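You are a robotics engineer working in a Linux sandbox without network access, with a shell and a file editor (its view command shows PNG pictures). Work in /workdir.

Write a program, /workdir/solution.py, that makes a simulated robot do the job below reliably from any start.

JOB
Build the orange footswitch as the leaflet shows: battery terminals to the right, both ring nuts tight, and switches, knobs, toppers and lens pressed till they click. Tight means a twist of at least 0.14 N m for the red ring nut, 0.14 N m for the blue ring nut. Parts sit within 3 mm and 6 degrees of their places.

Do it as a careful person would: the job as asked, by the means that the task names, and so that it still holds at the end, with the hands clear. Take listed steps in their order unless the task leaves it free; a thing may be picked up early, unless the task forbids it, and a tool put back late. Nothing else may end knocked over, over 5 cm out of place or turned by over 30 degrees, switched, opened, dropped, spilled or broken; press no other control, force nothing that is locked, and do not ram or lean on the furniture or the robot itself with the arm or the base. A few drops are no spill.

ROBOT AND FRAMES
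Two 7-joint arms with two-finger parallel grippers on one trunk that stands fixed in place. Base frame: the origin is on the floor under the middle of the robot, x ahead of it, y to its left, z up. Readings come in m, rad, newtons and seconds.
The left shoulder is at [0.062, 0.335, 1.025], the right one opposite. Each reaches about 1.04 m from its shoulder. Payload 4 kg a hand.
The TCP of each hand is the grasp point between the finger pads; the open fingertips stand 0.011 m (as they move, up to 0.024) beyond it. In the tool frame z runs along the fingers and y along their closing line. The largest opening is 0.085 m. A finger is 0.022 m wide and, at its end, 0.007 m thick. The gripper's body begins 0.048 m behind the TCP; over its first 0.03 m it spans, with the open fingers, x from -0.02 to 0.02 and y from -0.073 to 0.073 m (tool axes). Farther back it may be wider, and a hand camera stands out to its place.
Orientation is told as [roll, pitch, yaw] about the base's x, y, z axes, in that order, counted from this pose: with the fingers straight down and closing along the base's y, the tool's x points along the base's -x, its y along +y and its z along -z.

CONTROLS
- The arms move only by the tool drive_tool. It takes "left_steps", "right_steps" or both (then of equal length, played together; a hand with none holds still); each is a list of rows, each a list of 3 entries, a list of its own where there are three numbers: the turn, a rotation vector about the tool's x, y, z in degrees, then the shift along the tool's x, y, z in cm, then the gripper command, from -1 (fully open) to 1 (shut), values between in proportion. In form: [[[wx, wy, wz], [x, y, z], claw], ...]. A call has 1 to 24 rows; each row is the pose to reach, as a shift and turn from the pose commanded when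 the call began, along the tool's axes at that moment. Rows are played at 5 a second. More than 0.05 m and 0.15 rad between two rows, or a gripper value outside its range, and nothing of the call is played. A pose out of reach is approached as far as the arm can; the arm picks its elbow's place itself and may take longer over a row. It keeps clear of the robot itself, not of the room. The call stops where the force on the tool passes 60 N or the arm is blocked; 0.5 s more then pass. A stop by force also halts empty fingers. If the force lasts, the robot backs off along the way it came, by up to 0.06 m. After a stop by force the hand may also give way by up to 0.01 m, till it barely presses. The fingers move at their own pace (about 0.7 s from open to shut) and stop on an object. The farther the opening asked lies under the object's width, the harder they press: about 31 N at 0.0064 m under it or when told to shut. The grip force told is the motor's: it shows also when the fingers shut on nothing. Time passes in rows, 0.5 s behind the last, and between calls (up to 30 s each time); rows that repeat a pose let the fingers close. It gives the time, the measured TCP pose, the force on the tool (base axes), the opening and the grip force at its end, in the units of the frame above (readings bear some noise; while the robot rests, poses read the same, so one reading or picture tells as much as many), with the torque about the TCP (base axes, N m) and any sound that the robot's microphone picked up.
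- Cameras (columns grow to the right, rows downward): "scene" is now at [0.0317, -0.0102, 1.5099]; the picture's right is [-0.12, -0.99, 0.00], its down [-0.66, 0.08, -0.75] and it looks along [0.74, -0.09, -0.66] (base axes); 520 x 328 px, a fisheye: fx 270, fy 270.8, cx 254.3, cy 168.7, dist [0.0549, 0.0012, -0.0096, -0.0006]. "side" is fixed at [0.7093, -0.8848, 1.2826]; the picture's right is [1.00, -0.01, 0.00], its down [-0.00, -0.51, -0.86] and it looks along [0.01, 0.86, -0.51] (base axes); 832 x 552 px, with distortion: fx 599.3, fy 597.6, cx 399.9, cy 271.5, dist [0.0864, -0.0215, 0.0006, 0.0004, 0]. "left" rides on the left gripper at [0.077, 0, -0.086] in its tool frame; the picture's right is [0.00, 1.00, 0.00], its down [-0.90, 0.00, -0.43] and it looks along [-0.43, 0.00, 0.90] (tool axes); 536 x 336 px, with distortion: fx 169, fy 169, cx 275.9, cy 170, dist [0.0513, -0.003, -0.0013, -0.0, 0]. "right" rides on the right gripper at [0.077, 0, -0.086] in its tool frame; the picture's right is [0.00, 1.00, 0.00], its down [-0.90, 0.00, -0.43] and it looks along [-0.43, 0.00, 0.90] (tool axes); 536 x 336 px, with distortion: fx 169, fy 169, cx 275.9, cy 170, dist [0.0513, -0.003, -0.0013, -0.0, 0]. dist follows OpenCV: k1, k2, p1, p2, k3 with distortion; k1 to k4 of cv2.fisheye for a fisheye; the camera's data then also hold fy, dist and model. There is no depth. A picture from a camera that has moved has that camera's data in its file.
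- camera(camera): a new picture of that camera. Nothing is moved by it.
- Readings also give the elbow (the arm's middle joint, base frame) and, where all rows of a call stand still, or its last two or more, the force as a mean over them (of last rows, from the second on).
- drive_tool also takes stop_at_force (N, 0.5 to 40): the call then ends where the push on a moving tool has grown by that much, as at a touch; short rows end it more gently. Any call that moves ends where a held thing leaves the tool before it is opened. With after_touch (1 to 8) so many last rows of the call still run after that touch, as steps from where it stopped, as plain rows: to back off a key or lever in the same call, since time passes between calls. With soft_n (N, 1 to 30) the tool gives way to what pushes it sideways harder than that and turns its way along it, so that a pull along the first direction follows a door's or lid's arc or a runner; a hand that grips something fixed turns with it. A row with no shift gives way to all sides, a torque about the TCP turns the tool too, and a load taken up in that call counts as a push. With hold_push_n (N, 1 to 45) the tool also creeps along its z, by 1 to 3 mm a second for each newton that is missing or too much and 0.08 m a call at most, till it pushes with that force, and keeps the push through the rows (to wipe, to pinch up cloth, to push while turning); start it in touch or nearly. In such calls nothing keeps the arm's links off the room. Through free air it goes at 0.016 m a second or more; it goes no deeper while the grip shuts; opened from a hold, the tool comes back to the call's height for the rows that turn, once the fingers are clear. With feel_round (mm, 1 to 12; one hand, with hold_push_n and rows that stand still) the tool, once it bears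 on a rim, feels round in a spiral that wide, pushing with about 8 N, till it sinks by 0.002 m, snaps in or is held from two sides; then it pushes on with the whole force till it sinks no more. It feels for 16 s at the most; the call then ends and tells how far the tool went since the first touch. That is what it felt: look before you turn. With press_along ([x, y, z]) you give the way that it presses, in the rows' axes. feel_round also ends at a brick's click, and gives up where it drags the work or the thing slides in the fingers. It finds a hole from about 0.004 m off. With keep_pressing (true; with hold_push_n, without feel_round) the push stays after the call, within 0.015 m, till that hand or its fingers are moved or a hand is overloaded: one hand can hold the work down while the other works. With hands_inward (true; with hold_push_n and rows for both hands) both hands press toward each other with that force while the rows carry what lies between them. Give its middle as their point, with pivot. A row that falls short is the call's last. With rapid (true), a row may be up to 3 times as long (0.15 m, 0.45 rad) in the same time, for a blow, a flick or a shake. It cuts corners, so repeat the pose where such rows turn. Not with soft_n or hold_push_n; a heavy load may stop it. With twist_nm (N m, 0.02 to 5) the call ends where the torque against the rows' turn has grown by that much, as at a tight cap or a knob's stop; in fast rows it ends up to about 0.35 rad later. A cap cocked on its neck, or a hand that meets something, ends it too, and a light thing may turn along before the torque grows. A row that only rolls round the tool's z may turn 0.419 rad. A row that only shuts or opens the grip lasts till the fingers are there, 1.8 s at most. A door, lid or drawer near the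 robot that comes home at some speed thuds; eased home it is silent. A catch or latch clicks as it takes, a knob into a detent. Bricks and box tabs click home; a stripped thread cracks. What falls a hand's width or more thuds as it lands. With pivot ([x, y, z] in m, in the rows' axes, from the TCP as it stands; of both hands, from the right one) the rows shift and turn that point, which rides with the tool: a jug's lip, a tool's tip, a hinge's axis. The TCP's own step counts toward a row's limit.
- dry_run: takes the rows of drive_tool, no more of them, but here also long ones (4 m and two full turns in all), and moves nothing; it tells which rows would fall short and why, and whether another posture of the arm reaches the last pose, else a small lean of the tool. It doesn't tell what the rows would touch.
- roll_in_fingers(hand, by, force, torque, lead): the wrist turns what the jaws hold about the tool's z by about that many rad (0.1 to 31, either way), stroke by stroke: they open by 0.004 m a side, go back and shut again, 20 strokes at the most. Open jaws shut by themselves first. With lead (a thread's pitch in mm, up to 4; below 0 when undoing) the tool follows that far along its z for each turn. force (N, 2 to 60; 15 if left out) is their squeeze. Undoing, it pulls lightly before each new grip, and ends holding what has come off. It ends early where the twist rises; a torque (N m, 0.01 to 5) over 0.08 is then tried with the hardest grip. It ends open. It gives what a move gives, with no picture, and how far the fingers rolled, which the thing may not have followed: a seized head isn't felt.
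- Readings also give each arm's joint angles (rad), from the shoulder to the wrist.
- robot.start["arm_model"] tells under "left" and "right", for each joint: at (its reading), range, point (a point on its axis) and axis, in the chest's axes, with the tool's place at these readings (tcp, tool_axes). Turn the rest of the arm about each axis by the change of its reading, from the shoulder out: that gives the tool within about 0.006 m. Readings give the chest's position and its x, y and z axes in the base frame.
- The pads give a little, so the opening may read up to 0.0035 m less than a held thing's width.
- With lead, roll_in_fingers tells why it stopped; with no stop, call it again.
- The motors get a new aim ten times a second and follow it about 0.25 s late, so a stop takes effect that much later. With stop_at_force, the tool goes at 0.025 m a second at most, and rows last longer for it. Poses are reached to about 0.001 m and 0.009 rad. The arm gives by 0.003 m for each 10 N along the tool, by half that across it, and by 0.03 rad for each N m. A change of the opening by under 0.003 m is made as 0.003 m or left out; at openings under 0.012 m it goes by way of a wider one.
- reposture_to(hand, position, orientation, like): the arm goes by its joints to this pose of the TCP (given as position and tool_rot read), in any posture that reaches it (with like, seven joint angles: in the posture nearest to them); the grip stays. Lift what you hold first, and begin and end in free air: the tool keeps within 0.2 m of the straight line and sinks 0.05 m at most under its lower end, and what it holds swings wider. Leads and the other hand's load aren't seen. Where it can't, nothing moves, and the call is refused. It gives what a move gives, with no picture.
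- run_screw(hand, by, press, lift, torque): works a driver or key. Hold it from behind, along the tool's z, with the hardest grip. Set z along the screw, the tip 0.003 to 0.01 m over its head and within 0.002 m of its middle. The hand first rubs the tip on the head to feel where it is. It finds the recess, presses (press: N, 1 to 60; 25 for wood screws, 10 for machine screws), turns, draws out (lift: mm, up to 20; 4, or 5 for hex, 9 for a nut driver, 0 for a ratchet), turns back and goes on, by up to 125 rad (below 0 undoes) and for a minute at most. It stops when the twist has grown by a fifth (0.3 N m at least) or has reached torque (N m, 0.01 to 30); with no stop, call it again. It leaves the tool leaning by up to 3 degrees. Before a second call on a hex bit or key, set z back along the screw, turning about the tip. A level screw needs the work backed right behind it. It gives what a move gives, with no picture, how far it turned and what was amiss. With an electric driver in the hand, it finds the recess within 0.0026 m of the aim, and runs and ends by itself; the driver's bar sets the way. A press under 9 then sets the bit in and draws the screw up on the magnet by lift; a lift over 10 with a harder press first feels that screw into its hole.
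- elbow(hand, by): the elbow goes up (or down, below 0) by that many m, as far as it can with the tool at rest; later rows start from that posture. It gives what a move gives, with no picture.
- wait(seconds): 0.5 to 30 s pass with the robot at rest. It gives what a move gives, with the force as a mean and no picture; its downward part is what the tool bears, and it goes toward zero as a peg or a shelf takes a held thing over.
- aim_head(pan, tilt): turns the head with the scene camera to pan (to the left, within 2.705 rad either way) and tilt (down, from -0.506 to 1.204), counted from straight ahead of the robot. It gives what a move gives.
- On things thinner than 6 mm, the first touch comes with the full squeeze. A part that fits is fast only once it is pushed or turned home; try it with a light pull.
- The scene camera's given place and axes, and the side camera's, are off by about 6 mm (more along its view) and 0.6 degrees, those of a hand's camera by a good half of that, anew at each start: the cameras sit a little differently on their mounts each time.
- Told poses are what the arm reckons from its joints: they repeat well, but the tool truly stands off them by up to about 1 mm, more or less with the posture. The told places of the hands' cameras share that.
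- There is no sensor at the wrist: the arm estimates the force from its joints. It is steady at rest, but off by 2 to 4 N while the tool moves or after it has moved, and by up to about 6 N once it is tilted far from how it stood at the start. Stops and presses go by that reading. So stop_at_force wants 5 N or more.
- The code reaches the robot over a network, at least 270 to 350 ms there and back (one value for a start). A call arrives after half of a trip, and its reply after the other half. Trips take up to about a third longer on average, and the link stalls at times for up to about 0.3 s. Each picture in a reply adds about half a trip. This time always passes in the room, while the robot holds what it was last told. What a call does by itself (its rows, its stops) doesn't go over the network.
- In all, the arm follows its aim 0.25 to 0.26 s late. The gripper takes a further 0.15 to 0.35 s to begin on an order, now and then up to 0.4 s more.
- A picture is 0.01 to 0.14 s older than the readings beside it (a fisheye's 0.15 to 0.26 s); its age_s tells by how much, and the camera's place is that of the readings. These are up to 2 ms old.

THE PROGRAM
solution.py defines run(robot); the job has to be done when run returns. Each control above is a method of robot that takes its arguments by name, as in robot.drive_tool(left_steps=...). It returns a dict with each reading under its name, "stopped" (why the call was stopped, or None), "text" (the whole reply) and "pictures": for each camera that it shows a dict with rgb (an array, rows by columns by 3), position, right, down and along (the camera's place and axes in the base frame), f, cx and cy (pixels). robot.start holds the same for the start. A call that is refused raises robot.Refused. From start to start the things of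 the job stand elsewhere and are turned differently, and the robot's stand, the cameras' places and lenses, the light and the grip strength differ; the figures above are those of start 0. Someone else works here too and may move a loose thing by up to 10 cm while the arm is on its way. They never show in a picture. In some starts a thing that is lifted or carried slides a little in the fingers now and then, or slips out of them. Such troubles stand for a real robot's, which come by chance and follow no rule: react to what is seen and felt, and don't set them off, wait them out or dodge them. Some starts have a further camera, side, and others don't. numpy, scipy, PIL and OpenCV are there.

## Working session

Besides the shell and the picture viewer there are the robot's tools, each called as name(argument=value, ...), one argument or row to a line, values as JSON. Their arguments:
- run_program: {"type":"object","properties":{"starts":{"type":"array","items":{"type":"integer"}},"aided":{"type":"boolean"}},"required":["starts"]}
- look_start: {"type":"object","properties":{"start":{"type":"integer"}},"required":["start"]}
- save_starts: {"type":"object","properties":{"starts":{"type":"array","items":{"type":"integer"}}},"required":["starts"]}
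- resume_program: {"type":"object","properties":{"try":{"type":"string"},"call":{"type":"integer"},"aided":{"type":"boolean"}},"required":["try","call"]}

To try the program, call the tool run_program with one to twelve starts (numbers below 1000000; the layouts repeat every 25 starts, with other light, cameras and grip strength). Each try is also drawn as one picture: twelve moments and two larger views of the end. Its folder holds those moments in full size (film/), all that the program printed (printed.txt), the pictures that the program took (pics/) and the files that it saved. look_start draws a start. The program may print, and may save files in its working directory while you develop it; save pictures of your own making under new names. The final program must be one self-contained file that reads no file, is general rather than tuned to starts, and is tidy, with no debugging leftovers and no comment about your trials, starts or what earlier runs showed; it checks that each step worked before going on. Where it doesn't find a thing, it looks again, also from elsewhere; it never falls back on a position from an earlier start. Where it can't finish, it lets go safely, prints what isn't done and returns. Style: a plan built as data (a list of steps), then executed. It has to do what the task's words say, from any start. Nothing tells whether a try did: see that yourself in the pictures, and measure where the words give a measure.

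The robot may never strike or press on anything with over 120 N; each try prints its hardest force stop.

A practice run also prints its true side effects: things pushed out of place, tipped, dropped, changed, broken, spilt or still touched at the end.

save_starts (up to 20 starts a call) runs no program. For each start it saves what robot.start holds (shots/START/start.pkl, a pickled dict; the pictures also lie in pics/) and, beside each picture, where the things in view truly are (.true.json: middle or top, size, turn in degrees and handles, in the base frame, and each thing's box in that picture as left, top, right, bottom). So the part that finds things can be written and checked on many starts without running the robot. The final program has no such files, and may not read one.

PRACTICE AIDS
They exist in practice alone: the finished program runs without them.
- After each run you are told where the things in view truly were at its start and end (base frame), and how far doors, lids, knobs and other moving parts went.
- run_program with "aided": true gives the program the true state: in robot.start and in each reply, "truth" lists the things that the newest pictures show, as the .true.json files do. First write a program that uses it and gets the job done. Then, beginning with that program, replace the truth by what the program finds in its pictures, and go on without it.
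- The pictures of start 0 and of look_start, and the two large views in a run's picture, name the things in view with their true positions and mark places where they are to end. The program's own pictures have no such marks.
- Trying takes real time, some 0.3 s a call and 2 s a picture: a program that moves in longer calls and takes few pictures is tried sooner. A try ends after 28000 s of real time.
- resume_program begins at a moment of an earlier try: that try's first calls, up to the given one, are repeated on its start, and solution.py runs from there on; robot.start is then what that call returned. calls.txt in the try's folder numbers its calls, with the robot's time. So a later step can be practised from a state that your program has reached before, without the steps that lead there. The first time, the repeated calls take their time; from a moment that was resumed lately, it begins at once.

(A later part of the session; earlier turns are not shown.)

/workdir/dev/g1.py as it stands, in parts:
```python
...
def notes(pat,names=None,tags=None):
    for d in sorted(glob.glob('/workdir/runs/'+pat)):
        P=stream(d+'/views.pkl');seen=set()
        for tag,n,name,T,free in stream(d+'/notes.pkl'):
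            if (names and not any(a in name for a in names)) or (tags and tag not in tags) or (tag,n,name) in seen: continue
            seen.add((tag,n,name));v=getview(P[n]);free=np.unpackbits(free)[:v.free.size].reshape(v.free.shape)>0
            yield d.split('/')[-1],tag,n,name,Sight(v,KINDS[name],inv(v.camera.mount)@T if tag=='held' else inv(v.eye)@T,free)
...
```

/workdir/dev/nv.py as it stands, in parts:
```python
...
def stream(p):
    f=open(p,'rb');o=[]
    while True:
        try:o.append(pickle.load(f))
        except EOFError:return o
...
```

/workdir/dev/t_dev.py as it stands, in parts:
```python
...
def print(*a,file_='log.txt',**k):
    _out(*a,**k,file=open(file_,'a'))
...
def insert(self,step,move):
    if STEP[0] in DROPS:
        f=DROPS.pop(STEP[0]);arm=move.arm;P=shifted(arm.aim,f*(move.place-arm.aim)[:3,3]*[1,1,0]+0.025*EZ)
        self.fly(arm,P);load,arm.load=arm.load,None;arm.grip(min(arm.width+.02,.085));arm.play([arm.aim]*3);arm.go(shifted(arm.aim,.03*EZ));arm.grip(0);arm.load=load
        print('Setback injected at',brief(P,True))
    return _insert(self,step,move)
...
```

```bash
cd /workdir/dev; grep -a "^20[5-9] \|^21[0-9] \|^22[0-9] \|^23[01] " ../runs/028_start8021/replies.txt | python3 -c "
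import sys,re
for l in sys.stdin:
    a,b=l.split('|t');q=re.findall(r'\[[^\]]*\]',b);print(a[:34],q[0],q[1],q[5],b.split(']')[-1][:60].strip())"; python3 - <<'E'
import sys;sys.path.insert(0,'/workdir/dev')
from nv import *
N=stream('/workdir/runs/028_start8021/notes.pkl')
print([(t,n) for t,n,name,P,f in N if name=='blue switch'])
E
awk '/===== 11 /{f=1} /===== 12 /{f=0} f' ../runs/028_start8014/log.txt | grep -v "survey\|  call" | cut -c1-130 | head -40
```

```text
205  left_steps=3 stop_at_force=20 [0.597, 0.0337, 0.7994] [0.002, 0.002, -1.555] [0.654, 0.963, 0.321, 1.161, -0.298, 1.063, -1.902] 
206  left_steps=22  [0.598, 0.0303, 0.846] [0.002, 0.004, 2.126] [0.374, 0.923, -0.295, 1.094, 0.251, 1.155, 0.358] 
207  left_steps=8  [0.5974, 0.0297, 0.8198] [0.002, 0.002, 1.579] [0.326, 0.974, -0.405, 1.114, 0.368, 1.122, 0.834] 
208 elbow hand=left by=0.2  [0.5974, 0.0296, 0.8199] [0.002, 0.002, 1.579] [0.361, 0.96, -0.323, 1.115, 0.291, 1.108, 0.878] left hand out of reach, approached as far as the arm can: r
209  left_steps=1  [0.5974, 0.0296, 0.8197] [0.002, 0.002, 1.571] [0.36, 0.962, -0.325, 1.115, 0.293, 1.108, 0.887] 
211  left_steps=1  [0.5979, 0.0276, 0.8062] [-0.002, -0.002, 1.571] [0.368, 0.979, -0.319, 1.121, 0.3, 1.086, 0.878] 
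212  left_steps=9 stop_at_force=6  [0.5978, 0.029, 0.8048] [-0.005, -0.002, 1.573] [0.367, 0.977, -0.316, 1.131, 0.302, 1.073, 0.874] stopped in row 4 (left hand): the force on the tool changed
213  left_steps=9 stop_at_force=6  [0.597, 0.0282, 0.8034] [0.002, 0.0, 1.573] [0.367, 0.983, -0.319, 1.124, 0.298, 1.08, 0.878] stopped in row 4 (left hand): the force on the tool changed
214  left_steps=1  [0.5972, 0.0284, 0.8034] [0.002, -0.002, 1.573] [0.367, 0.983, -0.318, 1.122, 0.298, 1.082, 0.878] 
215  left_steps=22 stop_at_force=1 [0.5974, 0.0331, 0.7866] [-0.004, -0.001, -1.094] [0.044, 1.487, -1.613, 1.129, 1.51, 1.642, 3.058] left hand out of reach, approached as far as the arm can: r
216  left_steps=1  [0.5972, 0.0341, 0.7847] [-0.002, -0.004, -1.098] [0.04, 1.489, -1.611, 1.138, 1.511, 1.637, 3.058] 
217  left_steps=6 stop_at_force=20 [0.597, 0.0342, 0.811] [-0.003, -0.004, -1.098] [0.058, 1.52, -1.768, 1.121, 1.609, 1.766, 3.06] 
218 elbow hand=left by=0.2  [0.5972, 0.0342, 0.8112] [-0.002, -0.004, -1.098] [0.058, 1.52, -1.768, 1.121, 1.609, 1.766, 3.061] left hand out of reach, approached as far as the arm can: r
219  left_steps=1  [0.5974, 0.0328, 0.814] [0.0, 0.005, -1.089] [0.065, 1.499, -1.735, 1.103, 1.58, 1.756, 3.058] 
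220  left_steps=21  [0.5973, 0.0331, 0.817] [-0.002, 0.005, -1.089] [0.065, 1.494, -1.737, 1.101, 1.576, 1.758, 3.06] left hand out of reach, approached as far as the arm can: r
221 elbow hand=left by=0.2  [0.5974, 0.0331, 0.8171] [0.0, 0.005, -1.089] [0.065, 1.494, -1.737, 1.101, 1.576, 1.758, 3.06] left hand out of reach, approached as far as the arm can: r
222  left_steps=1  [0.5974, 0.0331, 0.8171] [0.0, 0.005, -1.089] [0.065, 1.494, -1.737, 1.101, 1.576, 1.758, 3.06] 
223  left_steps=20  [0.5976, 0.0355, 0.8306] [-0.002, 0.007, -1.08] [0.063, 1.471, -1.738, 1.091, 1.557, 1.772, 3.056] left hand out of reach, approached as far as the arm can: r
224 elbow hand=left by=0.2  [0.5976, 0.0352, 0.8307] [-0.002, 0.005, -1.08] [0.065, 1.471, -1.738, 1.091, 1.557, 1.772, 3.058] left hand out of reach, approached as far as the arm can: r
225  left_steps=1  [0.5974, 0.0351, 0.8304] [-0.002, 0.005, -1.08] [0.066, 1.484, -1.763, 1.093, 1.578, 1.785, 3.056] 
226  left_steps=20  [0.5981, 0.0374, 0.8431] [-0.005, 0.005, -1.072] [0.065, 1.461, -1.766, 1.08, 1.559, 1.798, 3.056] left hand out of reach, approached as far as the arm can: r
227 elbow hand=left by=0.2  [0.5978, 0.0372, 0.8427] [-0.007, 0.005, -1.071] [0.065, 1.463, -1.766, 1.08, 1.559, 1.798, 3.056] left hand out of reach, approached as far as the arm can: r
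228  left_steps=1  [0.5983, 0.0371, 0.8434] [-0.007, 0.005, -1.071] [0.068, 1.471, -1.787, 1.077, 1.576, 1.812, 3.058] 
229  left_steps=20  [0.6993, 0.0015, 0.8256] [0.0, 0.0, 0.782] [0.374, 1.431, -1.532, 0.267, 1.496, 1.696, 1.716] 
230 elbow hand=left by=0.2  [0.6992, 0.0014, 0.8261] [0.0, 0.002, 0.782] [0.415, 1.323, -0.52, 0.278, 0.501, 1.576, 1.808] left hand out of reach, approached as far as the arm can: r
231  left_steps=1  [0.6992, 0.0015, 0.8259] [0.0, 0.002, 0.782] [0.415, 1.325, -0.52, 0.278, 0.503, 1.576, 1.808] 
[('exam', 39), ('exam', 40), ('hover', 41), ('exam', 42), ('exam', 43), ('hover', 44), ('held', 45), ('exam', 47), ('exam', 46), ('hover', 48), ('held', 49), ('exam', 60), ('exam', 61), ('hover', 62), ('held', 63), ('exam', 64), ('exam', 65), ('exam', 64), ('exam', 66), ('exam', 65), ('hover', 67), ('held', 68)]
===== 11 knob call 493 clock 1365.2 real 2578 cpu 39
examine knob 2 0.66 (0.8408,-0.5081,0.7545) up [ 0.99  0.13 -0.  ] yaw 96
   TRUE fluted knob [0.8 0.9 0.5] tilt 87 90.0 yaw -88.0 95.8 [0.741, 0.767]
examine knob 3 0.67 (0.8404,-0.5074,0.7541) up [ 0.  0. -1.] yaw -171
   TRUE fluted knob [0.4 1.6 0.1] tilt 87 180.0 yaw -88.0 -171.2 [0.741, 0.767]
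plan cost 1.8 39.8 False
move right (0.829,-0.499,0.773) 324/-30/0 False
hover 0.77 (0.8402,-0.5087,0.7541) up [ 0.  0. -1.] yaw -161 [-0.1 -1.3  0. ]
wrong width 25.7
examine knob 2 0.64 (0.8401,-0.5093,0.7545) up [0.99 0.13 0.  ] yaw 96
   TRUE fluted knob [0.1 0.7 0.5] tilt 87 90.0 yaw -88.0 96.1 [0.741, 0.767]
examine knob 3 0.65 (0.8397,-0.5086,0.7541) up [ 0.  0. -1.] yaw -177
   TRUE fluted knob [-0.3  1.4  0.1] tilt 87 180.0 yaw -88.0 -176.9 [0.741, 0.767]
plan cost 1.9 40.3 False
move right (0.833,-0.498,0.774) 303/-32/0 False
hover 0.73 (0.8398,-0.5100,0.7541) up [ 0.  0. -1.] yaw -162 [ 0.1 -1.4  0. ]
wrong width 24.2
examine knob 2 0.63 (0.8393,-0.5109,0.7541) up [ 0.  0. -1.] yaw 177
   TRUE fluted knob [0.3 0.1 0.1] tilt 87 180.0 yaw -86.0 176.9 [0.741, 0.767]
examine knob 3 0.65 (0.8392,-0.5105,0.7541) up [ 0.  0. -1.] yaw -179
   TRUE fluted knob [0.2 0.5 0.1] tilt 87 180.0 yaw -86.0 -178.5 [0.741, 0.767]
plan cost 7.3 41.2 False
move right (0.830,-0.495,0.768) 121/60/0 False
hover 0.67 (0.8391,-0.5111,0.7541) up [ 0.  0. -1.] yaw -174 [-0.1 -0.6  0. ]
grip 17.9 [-0.   0.  -0.1] [ 0.  -0.3  0. ]
stop (0.627,-0.273,0.785) 113/-30/0
in hand 0.56 0.77 [1.7 0.  3.6] [-0.  -0.6  0. ] 17.9 [0.92]
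   truth fluted knob [0.1 1.9 4.1] tilt 88 89.2 yaw -58.0 -157.1
examine knob 2 0.81 (0.6209,-0.2594,0.7661) up [ 0.  0. -1.] yaw 180
   TRUE fluted knob [-0.1 -0.4  0.1] tilt 87 180.0 yaw -61.0 179.8 [0.753, 0.779]
examine knob 3 0.8 (0.6212,-0.2581,0.7666) up [1. 0. 0.] yaw -158
   TRUE fluted knob [0.2 1.  0.6] tilt 87 90.0 yaw -61.0 -158.0 [0.753, 0.779]
plan cost 0.9 18.9 False
move right (0.633,-0.253,0.785) 202/-24/0 False
hover 0.69 (0.6212,-0.2582,0.7666) up [1. 0. 0.] yaw -159 [ 0.  -0.1  0. ]
grip 18.7 [-0.   0.  -0.1] [0.  0.2 0. ]
stop (0.617,-0.203,0.779) 105/66/0
in hand 0.89 0.93 [-0.2 -0.   0.2] [-0.   2.4 -0. ] 18.7 [1.24]
   truth fluted knob [0.3 0.8 0.7] tilt 3 2.3 yaw -99.0 105.0
examine knob 2 0.7 (0.6212,-0.2185,0.7661) up [-0.  0.  1.] yaw -4
```

```bash
cd /workdir/dev; python3 nv.py 028_start8021 all 41 46 47 48 64 65; cp a.png b.png; python3 - <<'E'
import sys;sys.path.insert(0,'/workdir/dev')
from nv import *
N=stream('/workdir/runs/028_start8014/notes.pkl')
print([(t,n) for t,n,name,P,f in N if name=='knob'][8:])
E
```

```text
[('exam', 93), ('exam', 94), ('exam', 93), ('exam', 95), ('exam', 94), ('hover', 96), ('exam', 97), ('exam', 98), ('exam', 97), ('exam', 98), ('exam', 99), ('hover', 100), ('exam', 101), ('exam', 102), ('exam', 101), ('exam', 102), ('exam', 103), ('hover', 104), ('held', 105), ('exam', 107), ('exam', 106), ('exam', 107), ('exam', 108), ('exam', 106), ('hover', 109), ('held', 110), ('exam', 111), ('exam', 112), ('exam', 113), ('exam', 112), ('exam', 111), ('hover', 114), ('held', 115)]
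```

View /workdir/dev/b.png

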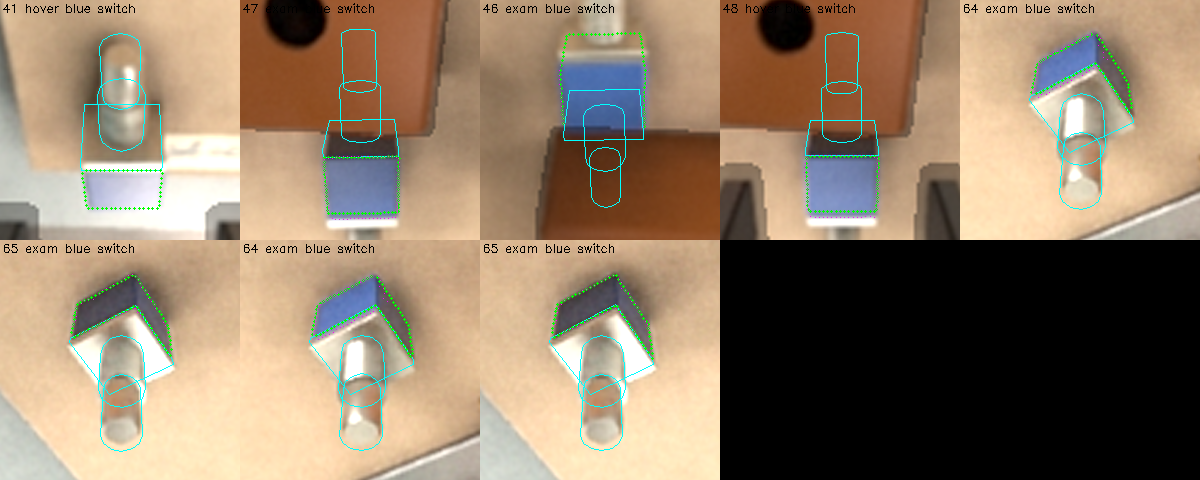

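```bash
cd /workdir/dev; cat src/70_porter.py
```

```text
# ------------------------------------------------------------------ taking parts and putting them down

ASKEW = 10 * DEG


class Porter(Bench):
    """Takes parts and puts them down. `shunned` are the tool poses that went wrong with the part at hand."""

    def __init__(self, robot, things):
        super().__init__(robot, things)
        self.shunned = []

    @staticmethod
    def span(kind, held):
        """How far a thing in this pose in the tool frame reaches toward each pad."""
        x, y, z = apply(held, kind.skin).T
        y = y[(abs(x) < 0.014) & (z < 0.026)]
        return np.array([y.min(initial=0), y.max(initial=0)])

    def opening_for(self, thing, T):
        """How far to open the fingers round the thing, and the tool pose T raised as that asks for."""
        girth, hard = 2 * abs(self.span(thing.kind, inv(T) @ thing.pose)).max(), self.scene.obstacles(thing)
        openings = [min(round(girth / MM + spare), 85) for spare in SPARES]
        near = [overlap(T[None], gripper_points(opening), hard.widened(2))[0] for opening in openings]
        opening = openings[np.argmin(np.maximum(near, 0) - np.array(SPARES) * 0.1 * MM)]
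        rise = np.clip(overlap(T[None], gripper_points(opening), hard)[0], 0, 3 * MM)
        return opening * MM, shifted(T, rise * approach(T))

    @staticmethod
    def clearance(thing, T, opening):
        """How far the tool has to rise from T for its fingertips to be well over the thing."""
        top = apply(thing.pose, thing.kind.corners)[:, 2].max()
        return max(top + 8 * MM - apply(T, finger_bodies(opening)[0])[:, 2].min(), 0.012)

    def centre_load(self, arm):
        """Follows how the pads push the held thing: to their middle, and square to them as far as its width shows."""
        load, kind = arm.load, arm.load.thing.kind
        y, excess = load.held[1, :3], arm.width - load.width
        axis = unit(y * [1, 1, 0]) if kind.spins == 24 else np.round(y / abs(y).max() * 0.51)
        kept = excess / max(np.ptp(self.span(kind, load.held)) - load.width, excess) if excess > MM else 0
        load.held = nudged(load.held, np.r_[0, 0, 0, (1 - kept) * swing(load.held[:3, :3] @ axis, EY)])
        load.held[1, 3] -= self.span(kind, load.held).mean() if kept else load.held[1, 3]

    def last_look(self, arm, thing):
        """How the thing's pose has to be corrected, or None if it isn't there any more."""
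        view, point = arm.look(), thing.pose[:3, 3]
        views = [view] + [v for v in thing.views if v.camera is arm.camera]
        P = slide(thing.pose, self.scene.witness(thing, point, views, 2))
        value = score(self.scene.witness(thing, point, [view])(P))
        print("hover", round(value, 2), brief(P), ((P - thing.pose)[:3, 3] / MM).round(1)); [NOTE("hover", q.view, thing, P, q.free) for q in self.scene.witness(thing, point, [view])(P)]  #DBG
        if value < 0.2 or np.linalg.norm(P[:3, 3] - point) > 5 * MM:
            return None
        round_and_upright = thing.kind.spins == 24 and abs(P[2, 2]) > 0.9
        return pose(P[:3, 3] - point) if round_and_upright else P @ inv(thing.pose)

    def pick(self, thing, move, seen=True):
        """Takes the thing, after a last look if it has been `seen` where it lies.

        Returns whether that went as planned. If not, the hand is empty and clear of the thing.
        """
        arm = move.arm
        opening, T = self.opening_for(thing, move.pick)
        over = self.clearance(thing, T, opening)
        self.travel(arm, shifted(T, max(over + 4 * MM, 0.025) * approach(T)), max(opening, 0.045))
        correction = self.last_look(arm, thing) if seen else np.eye(4)
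        if correction is None:
            return False
        thing.pose, T = correction @ thing.pose, correction @ T
        arm.go(shifted(T, over * approach(T)), opening, settle=2)
        top = apply(thing.pose, thing.kind.pieces[0].corners)[:, 2].max()
        depth = top - apply(T, finger_bodies(opening)[0])[:, 2].min()
        if arm.touch(T, 10, 3 * MM * (depth < 3 * MM), 5 * MM) > max(0.4 * depth, 3 * MM):
            arm.rise(over)
            raise Setback(f"the fingers met something at the {thing.name}")
        T, square = arm.tool, (move.width + 1) * MM
        held = inv(T) @ thing.pose
        if not square - 5 * MM < arm.grip(0) < max(square, np.ptp(self.span(thing.kind, held))) + 2.5 * MM:
            print("wrong width", round(arm.width / MM, 1))  #DBG
            arm.grip(max(opening, arm.width + 5 * MM))
            arm.rise(over)
            return False
        arm.load = Load(thing, held, min(arm.width, square), T)
        self.centre_load(arm)
        print("grip", round(arm.width / MM, 1), np.degrees(turn_of(arm.load.held[:3, :3] @ held[:3, :3].T)).round(1), (arm.load.held - held)[:3, 3].round(4) / MM)  #DBG
        thing.forget()
        return True

    def see_load(self, arm):
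        """Finds how the thing sits in the fingers now, where a long one may have swung down. Returns the view."""
        load, view = arm.load, arm.look()
        self.centre_load(arm)
        free = self.scene.unhidden(view, load.thing, apply(view.tool, load.held[:3, 3]))

        def sights(held):
            return [Sight(view, load.thing.kind, inv(arm.camera.mount) @ held, free)]

        def refined(held, handicap):
            spread = [MM, 0.5 * MM, 2 * MM, 0.01, 0.04, 0.01]
            x, share = fit(lambda x: sights(nudged(held, x)), spread, (9, 6, 4, 3, 3), 16)
            return score(sights(nudged(held, x))) + 0.4 * share - handicap, nudged(held, x)

        results = [refined(load.held, 0)]
        if load.thing.kind.radius > 0.05:
            pivot, down = pose((tip_depth(arm.width) - 0.008) * EZ), -view.tool[2, :3] * [1, 0, 1]
            swung = [shifted(pivot @ pose(R=turn(by * DEG * EY)) @ inv(pivot) @ load.held, sunk * MM * down)
                     for by in range(-42, 43, 6) for sunk in (0, 4, 8)]
            results.append(refined(max(swung, key=lambda held: score(sights(held))), 0.12))
        was = load.held  #DBG
        load.held = max(results, key=first)[1]
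        print("in hand", round(score(sights(was)), 2), round(score(sights(load.held)), 2), ((load.held - was)[:3, 3] / MM).round(1), np.degrees(turn_of(load.held[:3, :3] @ was[:3, :3].T)).round(1), round(arm.width / MM, 1), np.array([r[0] for r in results]).round(2)); NOTE("held", view, load.thing, load.held, free)  #DBG
        return view

    @staticmethod
    def tool_for(load, goal, near):
        """The tool pose nearest to `near` that has the held thing at the goal."""
        T, spins = goal @ inv(load.held), load.thing.kind.spins
        spin = turn_of(goal[:3, :3].T @ near[:3, :3] @ T[:3, :3].T @ goal[:3, :3])[2]
        return goal @ spun(spin - wrap(spin, 2 * np.pi / spins) * (spins < 24)) @ inv(load.held)

    def let_go(self, arm):
        """Opens the fingers a little and draws them out. The thing is taken to lie where it was held."""
        load, arm.load = arm.load, None
        load.thing.pose = arm.tool @ load.held
        opening, _ = self.opening_for(load.thing, arm.tool)
        arm.grip(max(opening, arm.width + 4 * MM))
        arm.rise(self.clearance(load.thing, arm.aim, opening))

    def put_down(self, arm, goal, planned):
        """Stands the held thing on the board in the goal pose, with the tool about as planned.
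        If it hangs askew, the board levels it."""
        load = arm.load
        print("stop", brief(planned, True))  #DBG
        self.shunned.append(planned)
        self.travel(arm, shifted(planned, (0.025 + load.sag) * EZ))
        self.see_load(arm)
        T, force = self.tool_for(load, goal, planned), 6
        if angle(T[:3, 2], planned[:3, 2]) > ASKEW:
            T, force = planned, 15
        else:
            arm.go(shifted(T, 0.02 * EZ))
        if arm.touch(T, force, 4 * MM, 3 * MM) > 8 * MM + 0.2 * load.sag:
            raise Setback(f"something is in the way of putting the {load.thing.name} down")
        self.shunned.pop()
        self.let_go(arm)
        load.thing.pose[2, 3] = self.scene.level - load.thing.kind.lowest(load.thing.pose[:3, :3])

    @staticmethod
    def fingertips_at(arm, point, yaw, opening):
        """The tool pose that has the fingertips at the point, leaning as little as the arm's reach allows."""
        outward = unit((point - arm.shoulder) * [1, 1, 0])
        for lean in (0, 1, 2, 4, 8, 14, 22, 32, 42, 52):
            R = turn(lean * DEG * np.cross(outward, EZ)) @ tool_axes(yaw)
            T = pose(point - tip_depth(opening) * R[:, 2], R)
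            if arm.reaches(T):
                return T
        raise Setback(f"the {arm.hand} hand doesn't reach {point.round(2)}")

    def drag(self, thing):
        """Draws a thing that no grip fits toward the open board, with shut fingertips pressed on its top."""
        middle, body = thing.pose[:3, 3], thing.bodies()[0]
        aside = (middle - self.scene.plate[:3, 3]) * [1, 1, 0]
        way = -EX if aside[0] > 0.1 else unit(aside)
        behind = np.clip(((middle - body) @ way).max() - 6 * MM, 0, 0.025)
        point = np.r_[(middle - behind * way)[:2], body[:, 2].max()]
        arm = self.nearest_arm(point)
        T = self.fingertips_at(arm, point, np.pi, 0)
        print("drag", brief(T, True))  #DBG
        if overlap(T[None], gripper_points(0), self.scene.obstacles(thing))[0] < 2 * MM:
            self.travel(arm, shifted(T, 0.03 * EZ), 0)
            if arm.touch(T, 6, 0.02) < 0.012:
                pressed = shifted(arm.aim, -1.5 * MM * EZ)
                arm.play([pressed] + between(pressed, shifted(pressed, 0.045 * way), 5 * MM), stop_at_force=25)
            arm.rise(0.03)

    def free_hands(self):
        """Puts what is still held back where it was taken from, and notes where a thing was lost."""
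        for arm in self.arms:
            if arm.load and self.link.clicked:
                self.let_go(arm)
            elif arm.load:
                load, arm.load = arm.load, None
                load.thing.trace = arm.tool[:3, 3]
                load.width = min(load.width, arm.grip(0))
                if load.width > MM:
                    arm.load = load
                    if np.linalg.norm((arm.tool - load.origin)[:3, 3]) > 0.02:
                        self.travel(arm, shifted(load.origin, (0.03 + load.sag) * EZ))
                    arm.touch(load.origin, 10, 3 * MM)
                    self.let_go(arm)
```

```bash
cd /workdir/dev; cat src/60_bench.py
```

```text
# ------------------------------------------------------------------ looking and getting about

class Bench:
    """Both arms at the bench: how they move over it and what they see on it."""

    def __init__(self, robot, things):
        self.link, self.things, self.scene = Link(robot), things, None
        self.arms = [Arm(self.link, hand) for hand in HANDS]

    def get_ready(self):
        """Brings the hands over the bench, finds the plate, calibrates the cameras and surveys the parts."""
        for arm in self.arms:
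            arm.go(pose([0.64, np.clip(arm.aim[1, 3], -0.35, 0.15), 0.95], arm.aim[:3, :3]))
        for arm in self.arms:
            arm.go(pose([0.66, arm.side * 0.27, 0.91], tool_axes(np.pi)))
            arm.raise_elbow()
        plate, views = self.seek_plate(), []
        for arm in self.arms[::-1]:
            arm.plate = plate
            seen = self.view_plate(arm) + self.view_side(arm)
            arm.camera.mount, arm.plate, share = calibrate(seen, plate)
            print("calib", arm.hand, round(share, 2), arm.plate[:3, 3], round(np.degrees(heading(arm.plate[:3, 0])), 2))  #DBG
            if share < 0.4:
                raise Setback(f"the {arm.hand} camera doesn't show the plate clearly")
            arm.go(self.parking(arm))
            arm.parked = True
            views += seen
        both = sum(arm.plate for arm in self.arms)
        self.scene = Scene(pose(both[:3, 3] / 2, turn(heading(both[:3, 0]) * EZ)), self.things)
        self.scene.find_cloth(views)
        self.scene.search(views)
        for t in self.things: print(t.name, t.pose is not None and brief(t.pose))  #DBG

    def seek_plate(self):
        for arm in self.arms[::-1]:
            home = arm.aim
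            for x, aside in itertools.product((0.74, 0.62), (0.08, 0.28)):
                arm.go(arm.camera_over(np.array([x, arm.side * aside, BENCH_HEIGHT]), np.pi, 0.22), settle=1)
                plate = find_plate(arm.look())
                if plate is not None:
                    return plate
            arm.go(home)
        raise Setback("the plate isn't to be seen")

    def view_plate(self, arm):
        views, outward = [], np.pi - arm.side * np.pi / 2
        for x, aside, yaw, opening in ((0, 0.05, -outward, 0.05), (0.025, 0, np.pi, 0.025), (0, 0.03, outward, WIDEST)):
            arm.go(arm.camera_over(arm.plate[:3, 3] + [x, arm.side * aside, 0], yaw, 0.175), opening, settle=2)
            views.append(arm.look())
        return views

    def view_side(self, arm):
        """Pictures of the arm's half of the bench."""
        views = []
        for x, aside in ((0.065, 0.12), (-0.075, 0.21), (0.065, 0.30), (-0.055, 0.39)):
            goal = arm.camera_over(arm.plate[:3, 3] + [x, arm.side * aside, 0], np.pi - arm.side * np.pi / 2, 0.205)
            if self.scene:
                self.travel(arm, goal, WIDEST)
            else:
                arm.go(goal, WIDEST, settle=1)
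            views.append(arm.look())
        return views

    @staticmethod
    def parking(arm):
        return pose(arm.plate[:3, 3] + [-0.015, arm.side * 0.4, 0.135], tool_axes(np.pi))

    def park(self, arm):
        if not arm.parked:
            self.fly(arm, self.parking(arm))
            arm.parked = True

    def travel(self, arm, goal, opening=None):
        """Takes the arm to a pose, once the other one is out of the way."""
        for other in self.arms:
            if other is not arm:
                self.park(other)
        arm.parked = False
        self.fly(arm, goal, opening)

    def fly(self, arm, goal, opening=None):
        """Goes up, over all that is or may be on the bench, and down, swinging out no farther than needed."""
        points, step, margin = gripper_points(40, 85), 0.045, 0.012
        if arm.load:
            points = np.vstack([points, apply(arm.load.held, arm.load.thing.kind.skin[::5])])
            step, margin = 0.03, margin + arm.load.sag
        farthest = max(0.88, *(apply(T, points)[:, 0].max() for T in (arm.aim, goal)))

        def across(height):
            a, b = (shifted(T, max(height - T[2, 3], 0) * EZ) for T in (arm.aim, goal))
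            return [shifted(T, min(farthest - apply(T, points)[:, 0].max(), 0) * EX)
                    for T in [a] + arm.route(a, b, step)]

        path = across(0)
        dense = np.array([shifted(a, f * (b - a)[:3, 3]) for a, b in zip(path, path[1:]) for f in (0, 0.33, 0.67)]
                         + [goal])
        tallest = max((X[:, 2].max() for X in self.scene.bodies(t for t in self.things if not t.mounted)), default=0)
        far = np.linalg.norm((goal - arm.aim)[:2, 3]) > 0.1
        rise = overlap(dense, points, self.scene.clutter(tallest * far)) + margin
        ascent = []
        if rise.max() > 0:
            path = across((dense[:, 2, 3] + rise)[rise > 0].max())
            ascent = between(arm.aim, path[0], step)
            path += path[-1:] + between(path[-1], goal, step)
        arm.sweep(ascent + path, opening, len(ascent))

    def vantage(self, arm, point, earlier):
        """A tool pose that shows the point closely and at a slant, from another side than the earlier views."""
        axes = [turn(-lean * DEG * EY) @ tool_axes(yaw * DEG) for lean in (0, 20, 40) for yaw in range(0, 360, 15)]
        rays = [MOUNT[:3, :3] @ [0, np.sin(a), np.cos(a)] for a in np.radians([-20, -5, 7])]
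        options = [(pose(point - R @ (MOUNT[:3, 3] + far * ray), R), R @ ray, far)
                   for R, ray, far in itertools.product(axes, rays, (0.135, 0.15, 0.17, 0.2, 0.24, 0.3))]
        T, ray, far = (np.array(column) for column in zip(*options))
        line = point - ray[:, None] * np.arange(0.04, 0.13, 0.01)[:, None]
        cost = far / 0.01 + 0.5 * abs(arm.posture(T)[2] - arm.roll) + 12 * (1 + T[:, 2, 2])
        cost += 10 * (self.scene.cloth.at(line) > line[..., 2]).any(1) + 12 * abs(np.arccos(-ray[:, 2]) - 0.55)
        for view in earlier:
            cost += 12 * np.clip(1 - np.arccos(np.clip(ray @ unit(point - view.eye[:3, 3]), -1, 1)) / 0.75, 0, 1)
        fits = arm.reaches(T) & (ray[:, 2] < -0.55)
        fits[fits] = overlap(T[fits], gripper_points(85), self.scene.clutter()) < -0.012
        if not fits.any():
            raise Setback(f"the {arm.hand} hand can't get a view of {point.round(2)}")
        return T[np.where(fits, cost, np.inf).argmin()]

    def nearest_arm(self, point):
        return self.arms[0] if point[1] > 0 else self.arms[1]

    def view_point(self, arm, point, earlier=()):
        self.travel(arm, self.vantage(arm, point, earlier), WIDEST)
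        return arm.look()

    def see_plate(self, arm, view):
        """Follows the plate, which has some play in its jig: by the sockets, or by the cover once that is on."""
        cover = [t for t in self.things if t.mounted and t.kind is COVER]
        kind, place = (LID, inv(self.scene.plate) @ cover[0].pose) if cover else (PLATE, np.eye(4))
        front = self.scene.bodies(t for t in self.things if t.mounted
                                  and (t.pose[2, 3] > self.scene.level + 0.04 or not cover))
        if arm.load:
            front += [apply(view.tool @ arm.load.held, piece.corners) for piece in arm.load.thing.kind.pieces]
        free = view.free & ~view.paint(front, inv(view.eye), 1)

        def moved(plate, x):
            return nudged(plate, [x[0], x[1], 0, 0, 0, x[2]])

        x, share = fit(lambda x: [Sight(view, kind, inv(view.eye) @ moved(arm.plate, x) @ place, free)],  #DBG
                       [MM, MM, 0.01], (4, 3, 2), 12)  #DBG
        print("plate", (x[:2] / MM).round(1), round(x[2] / DEG, 2), round(share, 2)); NOTE("plate", view, kind, moved(arm.plate, x) @ place, free)  #DBG
        x, _ = fit(lambda x: [Sight(view, kind, inv(view.eye) @ moved(arm.plate, x) @ place, free)],
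                   [MM, MM, 0.01], (4, 3, 2), 12)
        for each in self.arms:
            each.plate = moved(each.plate, x)

    def survey(self):
        """Looks over the whole bench anew, for all parts that are still loose."""
        views = []
        for arm in sorted(self.arms, key=lambda arm: arm.parked):
            views += [self.view_point(arm, arm.plate[:3, 3] + [0, arm.side * 0.05, 0.04])] + self.view_side(arm)
        for thing in self.things:
            if not thing.mounted:
                thing.forget()
        self.scene.search(views)
        for t in self.things: t.mounted or print("  survey", t.name, t.pose is not None and brief(t.pose))  #DBG

    def seek(self, thing):
        """Looks at one part of the bench after another, beginning where the thing last was, till it is found."""
        centre = self.scene.plate[:3, 3]
        trace = centre if thing.trace is None else np.r_[thing.trace[:2], self.scene.level]
        points = [centre + [x, y, 0] for x in (-0.14, 0, 0.14) for y in np.linspace(-0.48, 0.48, 7)]
        views = []
        for point in [trace, trace] + sorted(points, key=lambda point: np.linalg.norm(point - trace)):
            views = views[-1:] + [self.view_point(self.nearest_arm(point), point, views[-1:])]
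            self.scene.search(views)
            print("seek", thing.name, point.round(2), thing.pose is not None and brief(thing.pose))  #DBG
            if thing.pose is not None:
                return
        raise Setback(f"the {thing.name} isn't to be found")

    def examine(self, thing, arm):
        """Looks closely at where the thing was, from a third side too if it lies oddly.
        Returns whether it is still there."""
        scene, was = self.scene, thing.pose[:3, 3]
        support, views = scene.support(thing), []
        for count in (2, 3):
            point = thing.pose[:3, 3]
            while len(views) < count:
                views.append(self.view_point(arm, point, views))
            value, P = scene.best_pose(thing, point, views, support)
            print("examine", thing.name, len(views), round(value, 2), P is not None and brief(P)); P is not None and [NOTE("exam", q.view, thing, P, q.free) for q in scene.witness(thing, point, views)(P)]; TRUE(thing, P)  #DBG
            if value < 0.3:
                break
            thing.pose = P
            if value > 0.78 and P[2, 2] > -0.1 and abs(P[2, :3]).max() > 0.998:
                break
        if value > FOUND - 0.1:
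            thing.views = views
            return np.linalg.norm(P[:2, 3] - was[:2]) < 0.03
        scene.mirages.append((thing.kind, was))
        thing.forget()
        scene.search(views)
        return False

    def locate(self, thing, arm=None):
        """Makes sure where the thing lies now, as this arm sees it if it is still there."""
        for _ in range(5):
            if thing.pose is None:
                self.seek(thing)
            if self.examine(thing, arm or self.nearest_arm(thing.pose[:3, 3])):
                return
            arm = None
        raise Setback(f"the {thing.name} isn't to be made out")
```

```bash
cd /workdir/dev; cat src/25_scene.py
```

```text
# ------------------------------------------------------------------ where things are

AREA = np.array([[0.42, -0.76], [1.02, 0.76]])
FOUND = 0.6


class Relief:
    """Heights over the table, in cells of a millimetre."""

    def __init__(self, cells):
        self.cells = cells

    def index(self, X):
        return (X[..., :2] - AREA[0]) / MM

    def at(self, X):
        i = np.clip(np.round(self.index(X)), 0, np.array(self.cells.shape) - 1).astype(int)
        return self.cells[i[..., 0], i[..., 1]]

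    def under(self, X):
        """Heights of the cells that the hull of these points covers."""
        low = np.maximum(self.index(X).min(0).astype(int), 0)
        part = self.cells[low[0]:low[0] + 220, low[1]:low[1] + 220]
        covered = part[fill(np.zeros(part.shape, np.uint8), (self.index(X) - low)[:, ::-1], 1) > 0]
        return covered if covered.size else self.at(X)

    def plus(self, bodies):
        cells = self.cells.copy()
        for X in bodies:
            low = np.maximum(self.index(X).min(0).astype(int) - 1, 0)
            high = np.maximum(self.index(X).max(0).astype(int) + 2, 0)
            part = cells[low[0]:high[0], low[1]:high[1]]
            if part.size:
                np.maximum(part, fill(np.zeros_like(part), (self.index(X) - low)[:, ::-1], X[:, 2].max()), out=part)
        return Relief(cells)

    def rest(self, kind, P):
        """The pose that a shape sinks into from P."""
        for _ in range(2):
            X = apply(P, kind.skin)
            arm, gap = X - P[:3, 3], self.at(X) - X[:, 2]
            near = gap > gap.max() - 0.02
            sink = linprog([1, 0, 0], -np.c_[np.ones(len(X)), arm[:, 1], -arm[:, 0]][near], -gap[near],
                           bounds=[(None, None), (-0.25, 0.25), (-0.25, 0.25)]).x
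            P = nudged(P, [0, 0, sink[0], sink[1], sink[2], 0])
        return P

    def widened(self, by):
        return Relief(cv2.dilate(self.cells, disc(by)))


class Thing:
    """A part of the footswitch. `views` are the close pictures that show it where it lies now, and `trace` is
    where it last was, for when its pose isn't known."""

    def __init__(self, name, kind):
        self.name, self.kind = name, kind
        self.pose, self.views, self.trace, self.mounted = None, [], None, False

    def bodies(self):
        return [apply(self.pose, piece.corners) for piece in self.kind.pieces]

    def forget(self):
        if self.pose is not None:
            self.trace = self.pose[:3, 3]
        self.pose, self.views, self.mounted = None, [], False


def find_plate(view):
    """The plate's pose from its red and its blue socket, or None."""
    spots = []
    for colour in BUSHINGS:
        _, _, stats, middles = cv2.connectedComponentsWithStats(((view.map(colour) > 0.5) & view.free).astype(np.uint8))
        spots.append(view.on_level(middles[1:][stats[1:, 4] > 60], BENCH_HEIGHT + 0.016))
    poses = [pose([*(red + blue)[:2] / 2, BENCH_HEIGHT], turn(heading(blue - red) * EZ))
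             for red, blue in itertools.product(*spots) if abs(np.linalg.norm(blue - red) - 0.136) < 0.015]
    scores = [score([Sight(view, PLATE, inv(view.eye) @ P, view.free)]) for P in poses]
    return poses[np.argmax(scores)] if max(scores, default=0) > FOUND else None


def calibrate(views, plate):
    """Fits a camera's place on its tool, and the plate's pose, to the finger pads and the sockets."""
    fingers = [pads(view.width) for view in views]

    def unknowns(x):
        return nudged(MOUNT, x[:6]), nudged(plate, np.r_[x[6:9], 0, 0, x[9]])

    def sights(x):
        mount, P = unknowns(x)
        return ([Sight(v, kind, inv(mount), v.framed, clear) for v, (kind, clear) in zip(views, fingers)]
                + [Sight(v, PLATE, inv(v.tool @ mount) @ P, v.free) for v in views])

    x, share = fit(sights, [4 * MM] * 3 + [0.01] * 5 + [3 * MM, 0.05], (12, 8, 5, 3, 2, 2))
    return (*unknowns(x), share)


def slide(P, sights, reaches=(6, 4, 3, 2)):
    """Fits a pose to its sights by sliding and turning it on the level."""
    def moved(x):
        return nudged(P, [x[0], x[1], 0, 0, 0, x[2]])

    return moved(fit(lambda x: sights(moved(x)), [0.01, 0.01, 0.3], reaches)[0])


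def leading(kind, poses, rating, most):
    """The best rated of these poses of a shape that differ from each other in how it is turned or how high it lies."""
    chosen = []
    for value, P in sorted(((rating(P), P) for P in poses), key=first, reverse=True):
        if value < 0.2 or len(chosen) == most:
            break
        if all(kind.apart(P, Q) > 0.7 or abs(Q[2, 3] - P[2, 3]) > 9 * MM for Q in chosen):
            chosen.append(P)
    return chosen


class Scene:
    """The bench: the plate in its jig, the parts, and the cloth that lies about.

    `mirages` lists the kinds and points where a find didn't stand a closer look.
    """

    def __init__(self, plate, things):
        self.plate, self.things, self.mirages = plate, things, []
        self.level = plate[2, 3]
        table = Relief(np.full(np.round((AREA[1] - AREA[0]) / MM).astype(int), self.level - TABLE_DROP, np.float32))
        self.ground = table.plus([apply(plate, corners) for corners in [BOARD] + FIXTURES])
        self.cloth = table

    def bodies(self, things):
        return [X for thing in things if thing.pose is not None for X in thing.bodies()]

    def support(self, thing):
        """What the thing may lie on."""
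        return self.ground.plus(self.bodies(t for t in self.things if t.mounted and t is not thing))

    def obstacles(self, thing=None):
        """All that is hard, except this thing."""
        return self.ground.plus(self.bodies(t for t in self.things if t is not thing))

    def clutter(self, floor=0.0):
        """All that a moving arm keeps well clear of, and a floor at this height."""
        return Relief(np.maximum(np.maximum(self.obstacles().cells, self.cloth.cells), np.float32(floor))).widened(12)

    def mosaic(self, colour, views, X):
        """The colour's mean likeness at the points X over the views."""
        total, weights = np.zeros(X.shape[:-1]), np.full(X.shape[:-1], 1e-3)
        for view in views:
            C = apply(inv(view.eye), X)
            uv = view.pixels(C)
            weight = view.at(view.free, uv) * (C[..., 2] > 0.03) * (0.2 / np.linalg.norm(C, axis=-1)) ** 2
            total += weight * view.at(view.map(colour), uv)
            weights += weight
        return total / weights

    def grid(self, step):
        x, y = (np.arange(low, high, step) for low, high in AREA.T)
        return np.stack(np.broadcast_arrays(x[:, None], y, 0.0), -1)

    def find_cloth(self, views):
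        """Cloth reaches as high as every view shows its colour."""
        X = self.grid(4 * MM)
        heights = np.full(X.shape[:2], self.level - TABLE_DROP, np.float32)
        solid = np.ones(heights.shape, bool)
        for z in self.level + np.arange(-0.008, 0.07, 0.012):
            solid &= self.mosaic("teal", views, X + z * EZ) > 0.6
            heights[solid] = z + 0.008
        heights = cv2.morphologyEx(cv2.medianBlur(heights, 3), cv2.MORPH_CLOSE, np.ones((5, 5)))
        self.cloth = Relief(cv2.resize(heights, self.ground.cells.shape[::-1], interpolation=cv2.INTER_NEAREST))

    def patches(self, kinds, views, support):
        """The middles of the patches on the bench that have the colour of these kinds and are not yet known."""
        step, X = 2 * MM, self.grid(2 * MM)
        X[..., 2] = support.at(X) + max(np.mean([k.middle + STAND_HEIGHT * bool(k.stand) for k in kinds]), 5 * MM)
        mask = self.mosaic(kinds[0].colour, views, X) > 0.28
        mask &= (X[..., 0] > 0.485) & (X[..., 0] < 0.97) & (self.cloth.at(X) < self.level)
        known = self.bodies(t for t in self.things if not t.mounted or t.kind.colour == kinds[0].colour)
        known += [apply(self.plate, p.corners) for p in PLATE.pieces if p.colour == kinds[0].colour]
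        mask &= Relief(np.zeros_like(support.cells)).plus(known).widened(3).at(X) == 0
        gap = np.ones((7, 7) if kinds[0].radius > 0.025 and kinds[0].spins == 1 else (3, 3))
        mask = cv2.morphologyEx(mask.astype(np.uint8), cv2.MORPH_CLOSE, gap)
        count, labels = cv2.connectedComponents(mask)
        sizes = [np.ptp(k.pieces[0].corners, axis=0) for k in kinds]
        least, most = 0.15 * min(s[0] * s[1] for s in sizes), 3 * max(s.max() for s in sizes)
        middles = []
        for n in np.flatnonzero(np.bincount(labels.ravel(), minlength=count) * step ** 2 > least)[1:]:
            middle, sides, _ = cv2.minAreaRect((X[labels == n][:, :2] / MM).astype(np.float32))
            if min(sides) > 4 and max(sides) * MM < most:
                middles.append(np.r_[middle, 0] * MM)
        return middles

    def unhidden(self, view, thing, at):
        """The pixels of the view that can tell of a thing at this point."""
        eye, masked = view.eye, []
        for other in self.things:
            if other is thing or other.pose is None or np.linalg.norm(other.pose[:3, 3] - at) > 0.1 + other.kind.radius:
                continue
            for X in other.bodies():
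                in_front = np.linalg.norm(X - eye[:3, 3], axis=1).min() < np.linalg.norm(at - eye[:3, 3])
                if other.kind.colour == thing.kind.colour or in_front and X[:, 2].max() > at[2]:
                    masked.append(X)
        masked += [apply(self.plate, p.corners) for p in PLATE.pieces if p.colour == thing.kind.colour]
        here, there = apply(inv(self.plate), [at, at + 0.03 * unit(eye[:3, 3] - at)])
        if here[2] < 0 and (np.clip(there, BOARD[0], BOARD[7]) == there)[:2].all():
            masked.append(apply(self.plate, np.clip(here + box(60, 60, 60), BOARD[0], BOARD[7])))
        return view.free & ~view.paint(masked, inv(eye), 1)

    def witness(self, thing, at, views, most=5):
        """A function that gives the sights of the thing in a pose, in the views that show this point best."""
        def distance(view):
            return np.linalg.norm(view.eye[:3, 3] - at)

        around = at + min(thing.kind.radius, 0.02) * np.array([[0, 0, 0], EX, -EX, EY, -EY])
        seeing = [v for v in views if v.at(v.free, v.project(around)).sum() >= 3 and distance(v) < 0.45]
        chosen = [(v, inv(v.eye), self.unhidden(v, thing, at)) for v in sorted(seeing, key=distance)[:most]]
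        return lambda P: [Sight(view, thing.kind, back @ P, free) for view, back, free in chosen]

    def settle(self, kind, P, sights, support):
        """Fits a guessed pose, both as resting and freely; returns the better one with its score."""
        reach = int(np.clip(kind.radius / 0.007, 5, 12))
        resting = slide(P, sights, (reach, 4, 3, 2))
        around = apply(resting, kind.corners)[:, None] + barrel((2 + 0.25 * kind.radius / MM, 0), sides=4)
        even = np.ptp(support.under(around.reshape(-1, 3))) < MM or bool(kind.stand)
        if not even:
            resting = slide(support.rest(kind, resting), sights, (reach, 4, 2))
        x, _ = fit(lambda x: sights(nudged(resting, x)), [0.006] * 3 + [0.2] * 3, (reach, 4, 3, 2))
        free = nudged(resting, x)
        return max((score(sights(resting)), resting), (score(sights(free)) - (0.1 if even else 0.02), free), key=first)

    def best_pose(self, thing, middle, views, support, again=True):
        """Tries the ways in which the thing can lie about a point; returns the best score and pose."""
        kind, middle = thing.kind, middle * [1, 1, 0]
        near = support.under(middle + barrel((2 * min(kind.radius, 0.03) / MM, 0), sides=8))
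        levels = [z for z in np.unique(near) if np.mean(near == z) > 0.1]
        levels += [self.level + STAND_HEIGHT] * bool(kind.stand)
        sights = self.witness(thing, middle + (max(levels, default=self.level) + kind.middle) * EZ, views)
        guesses = []
        for level, up in itertools.product(levels, kind.rests):
            R = turn(swing(up, EZ))
            for yaw in np.arange(0, 360 / (kind.spins if abs(up[2]) > 0.99 else 1), 15) * DEG:
                guesses.append(pose(middle + (level - kind.lowest(R)) * EZ, turn(yaw * EZ) @ R))

        def rating(P):
            return score(sights(P)[:3]) - kind.steady * (P[2, 2] < 0.8)

        if kind.spins == 1:
            guesses = [shifted(P, shift * kind.radius * P[:3, 0] * [1, 1, 0]) @ spun(flip)
                       for P in leading(kind, guesses, rating, 6)
                       for shift, flip in itertools.product(np.linspace(-0.8, 0.8, 13), (0, np.pi))]
        results = [self.settle(kind, P, sights, support) for P in leading(kind, guesses, rating, 5)]
        if thing.pose is not None:
            results.append((score(sights(thing.pose)) - 0.1, thing.pose))
        value, P = max([(0.0, None)] + [(value - kind.steady * (P[2, 2] < 0.8), P) for value, P in results], key=first)
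        if again and value > 0.4 and np.linalg.norm(P[:2, 3] - middle[:2]) > 3 * MM:
            return max((value, P), self.best_pose(thing, P[:3, 3], views, support, False), key=first)
        return value, P

    def search(self, views):
        """Looks in the views for all things whose place isn't known: in all together, then in each by itself."""
        support = self.support(None)
        for colour in ("orange", "green", "red", "blue", "yellow", "dark", "white"):
            tried = []
            for group in [views] + [[view] for view in views[::-1]] * (len(views) > 1):
                lost = [t for t in self.things if t.pose is None and t.kind.colour == colour]
                if lost:
                    middles = [m for m in self.patches([t.kind for t in lost], group, support)
                               if all(np.linalg.norm(m - old) > 8 * MM for old in tried)]
                    tried += middles
                    self.assign(lost, middles, views, support)

    def assign(self, lost, middles, views, support):
        """Lets things of one colour compete for its patches."""
        results = {kind: [self.best_pose(t, m, views, support) for m in middles]
                   for kind, t in {t.kind: t for t in lost}.items()}
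        scores = np.array([[value for value, _ in results[t.kind]] for t in lost]).reshape(len(lost), -1)
        if DEBUG > 1 and middles: print(np.round(np.array(middles)[:, :2], 3).tolist(), [t.name for t in lost], scores.round(2).tolist())  #DBG
        for row, col in zip(*linear_sum_assignment(np.maximum(scores, FOUND), maximize=True)):
            thing, P = lost[row], results[lost[row].kind][col][1]
            taken = [t.pose[:3, 3] for t in self.things if t.pose is not None and t.kind.colour == thing.kind.colour]
            taken += [point for kind, point in self.mirages if kind is thing.kind]
            if scores[row, col] > FOUND and all(np.linalg.norm(point - P[:3, 3]) > 0.012 for point in taken):
                thing.pose = P
                self.note_stand(thing)

    def note_stand(self, thing):
        foot = thing.pose[2, 3] - thing.kind.middle
        if abs(foot - self.ground.at(thing.pose[:3, 3]) - STAND_HEIGHT) < 3 * MM:
            place = pose(thing.pose[:3, 3], self.plate[:3, :3])
            self.ground = self.ground.plus([apply(place, corners) for corners in thing.kind.stand])
DEBUG = False  #DBG
```

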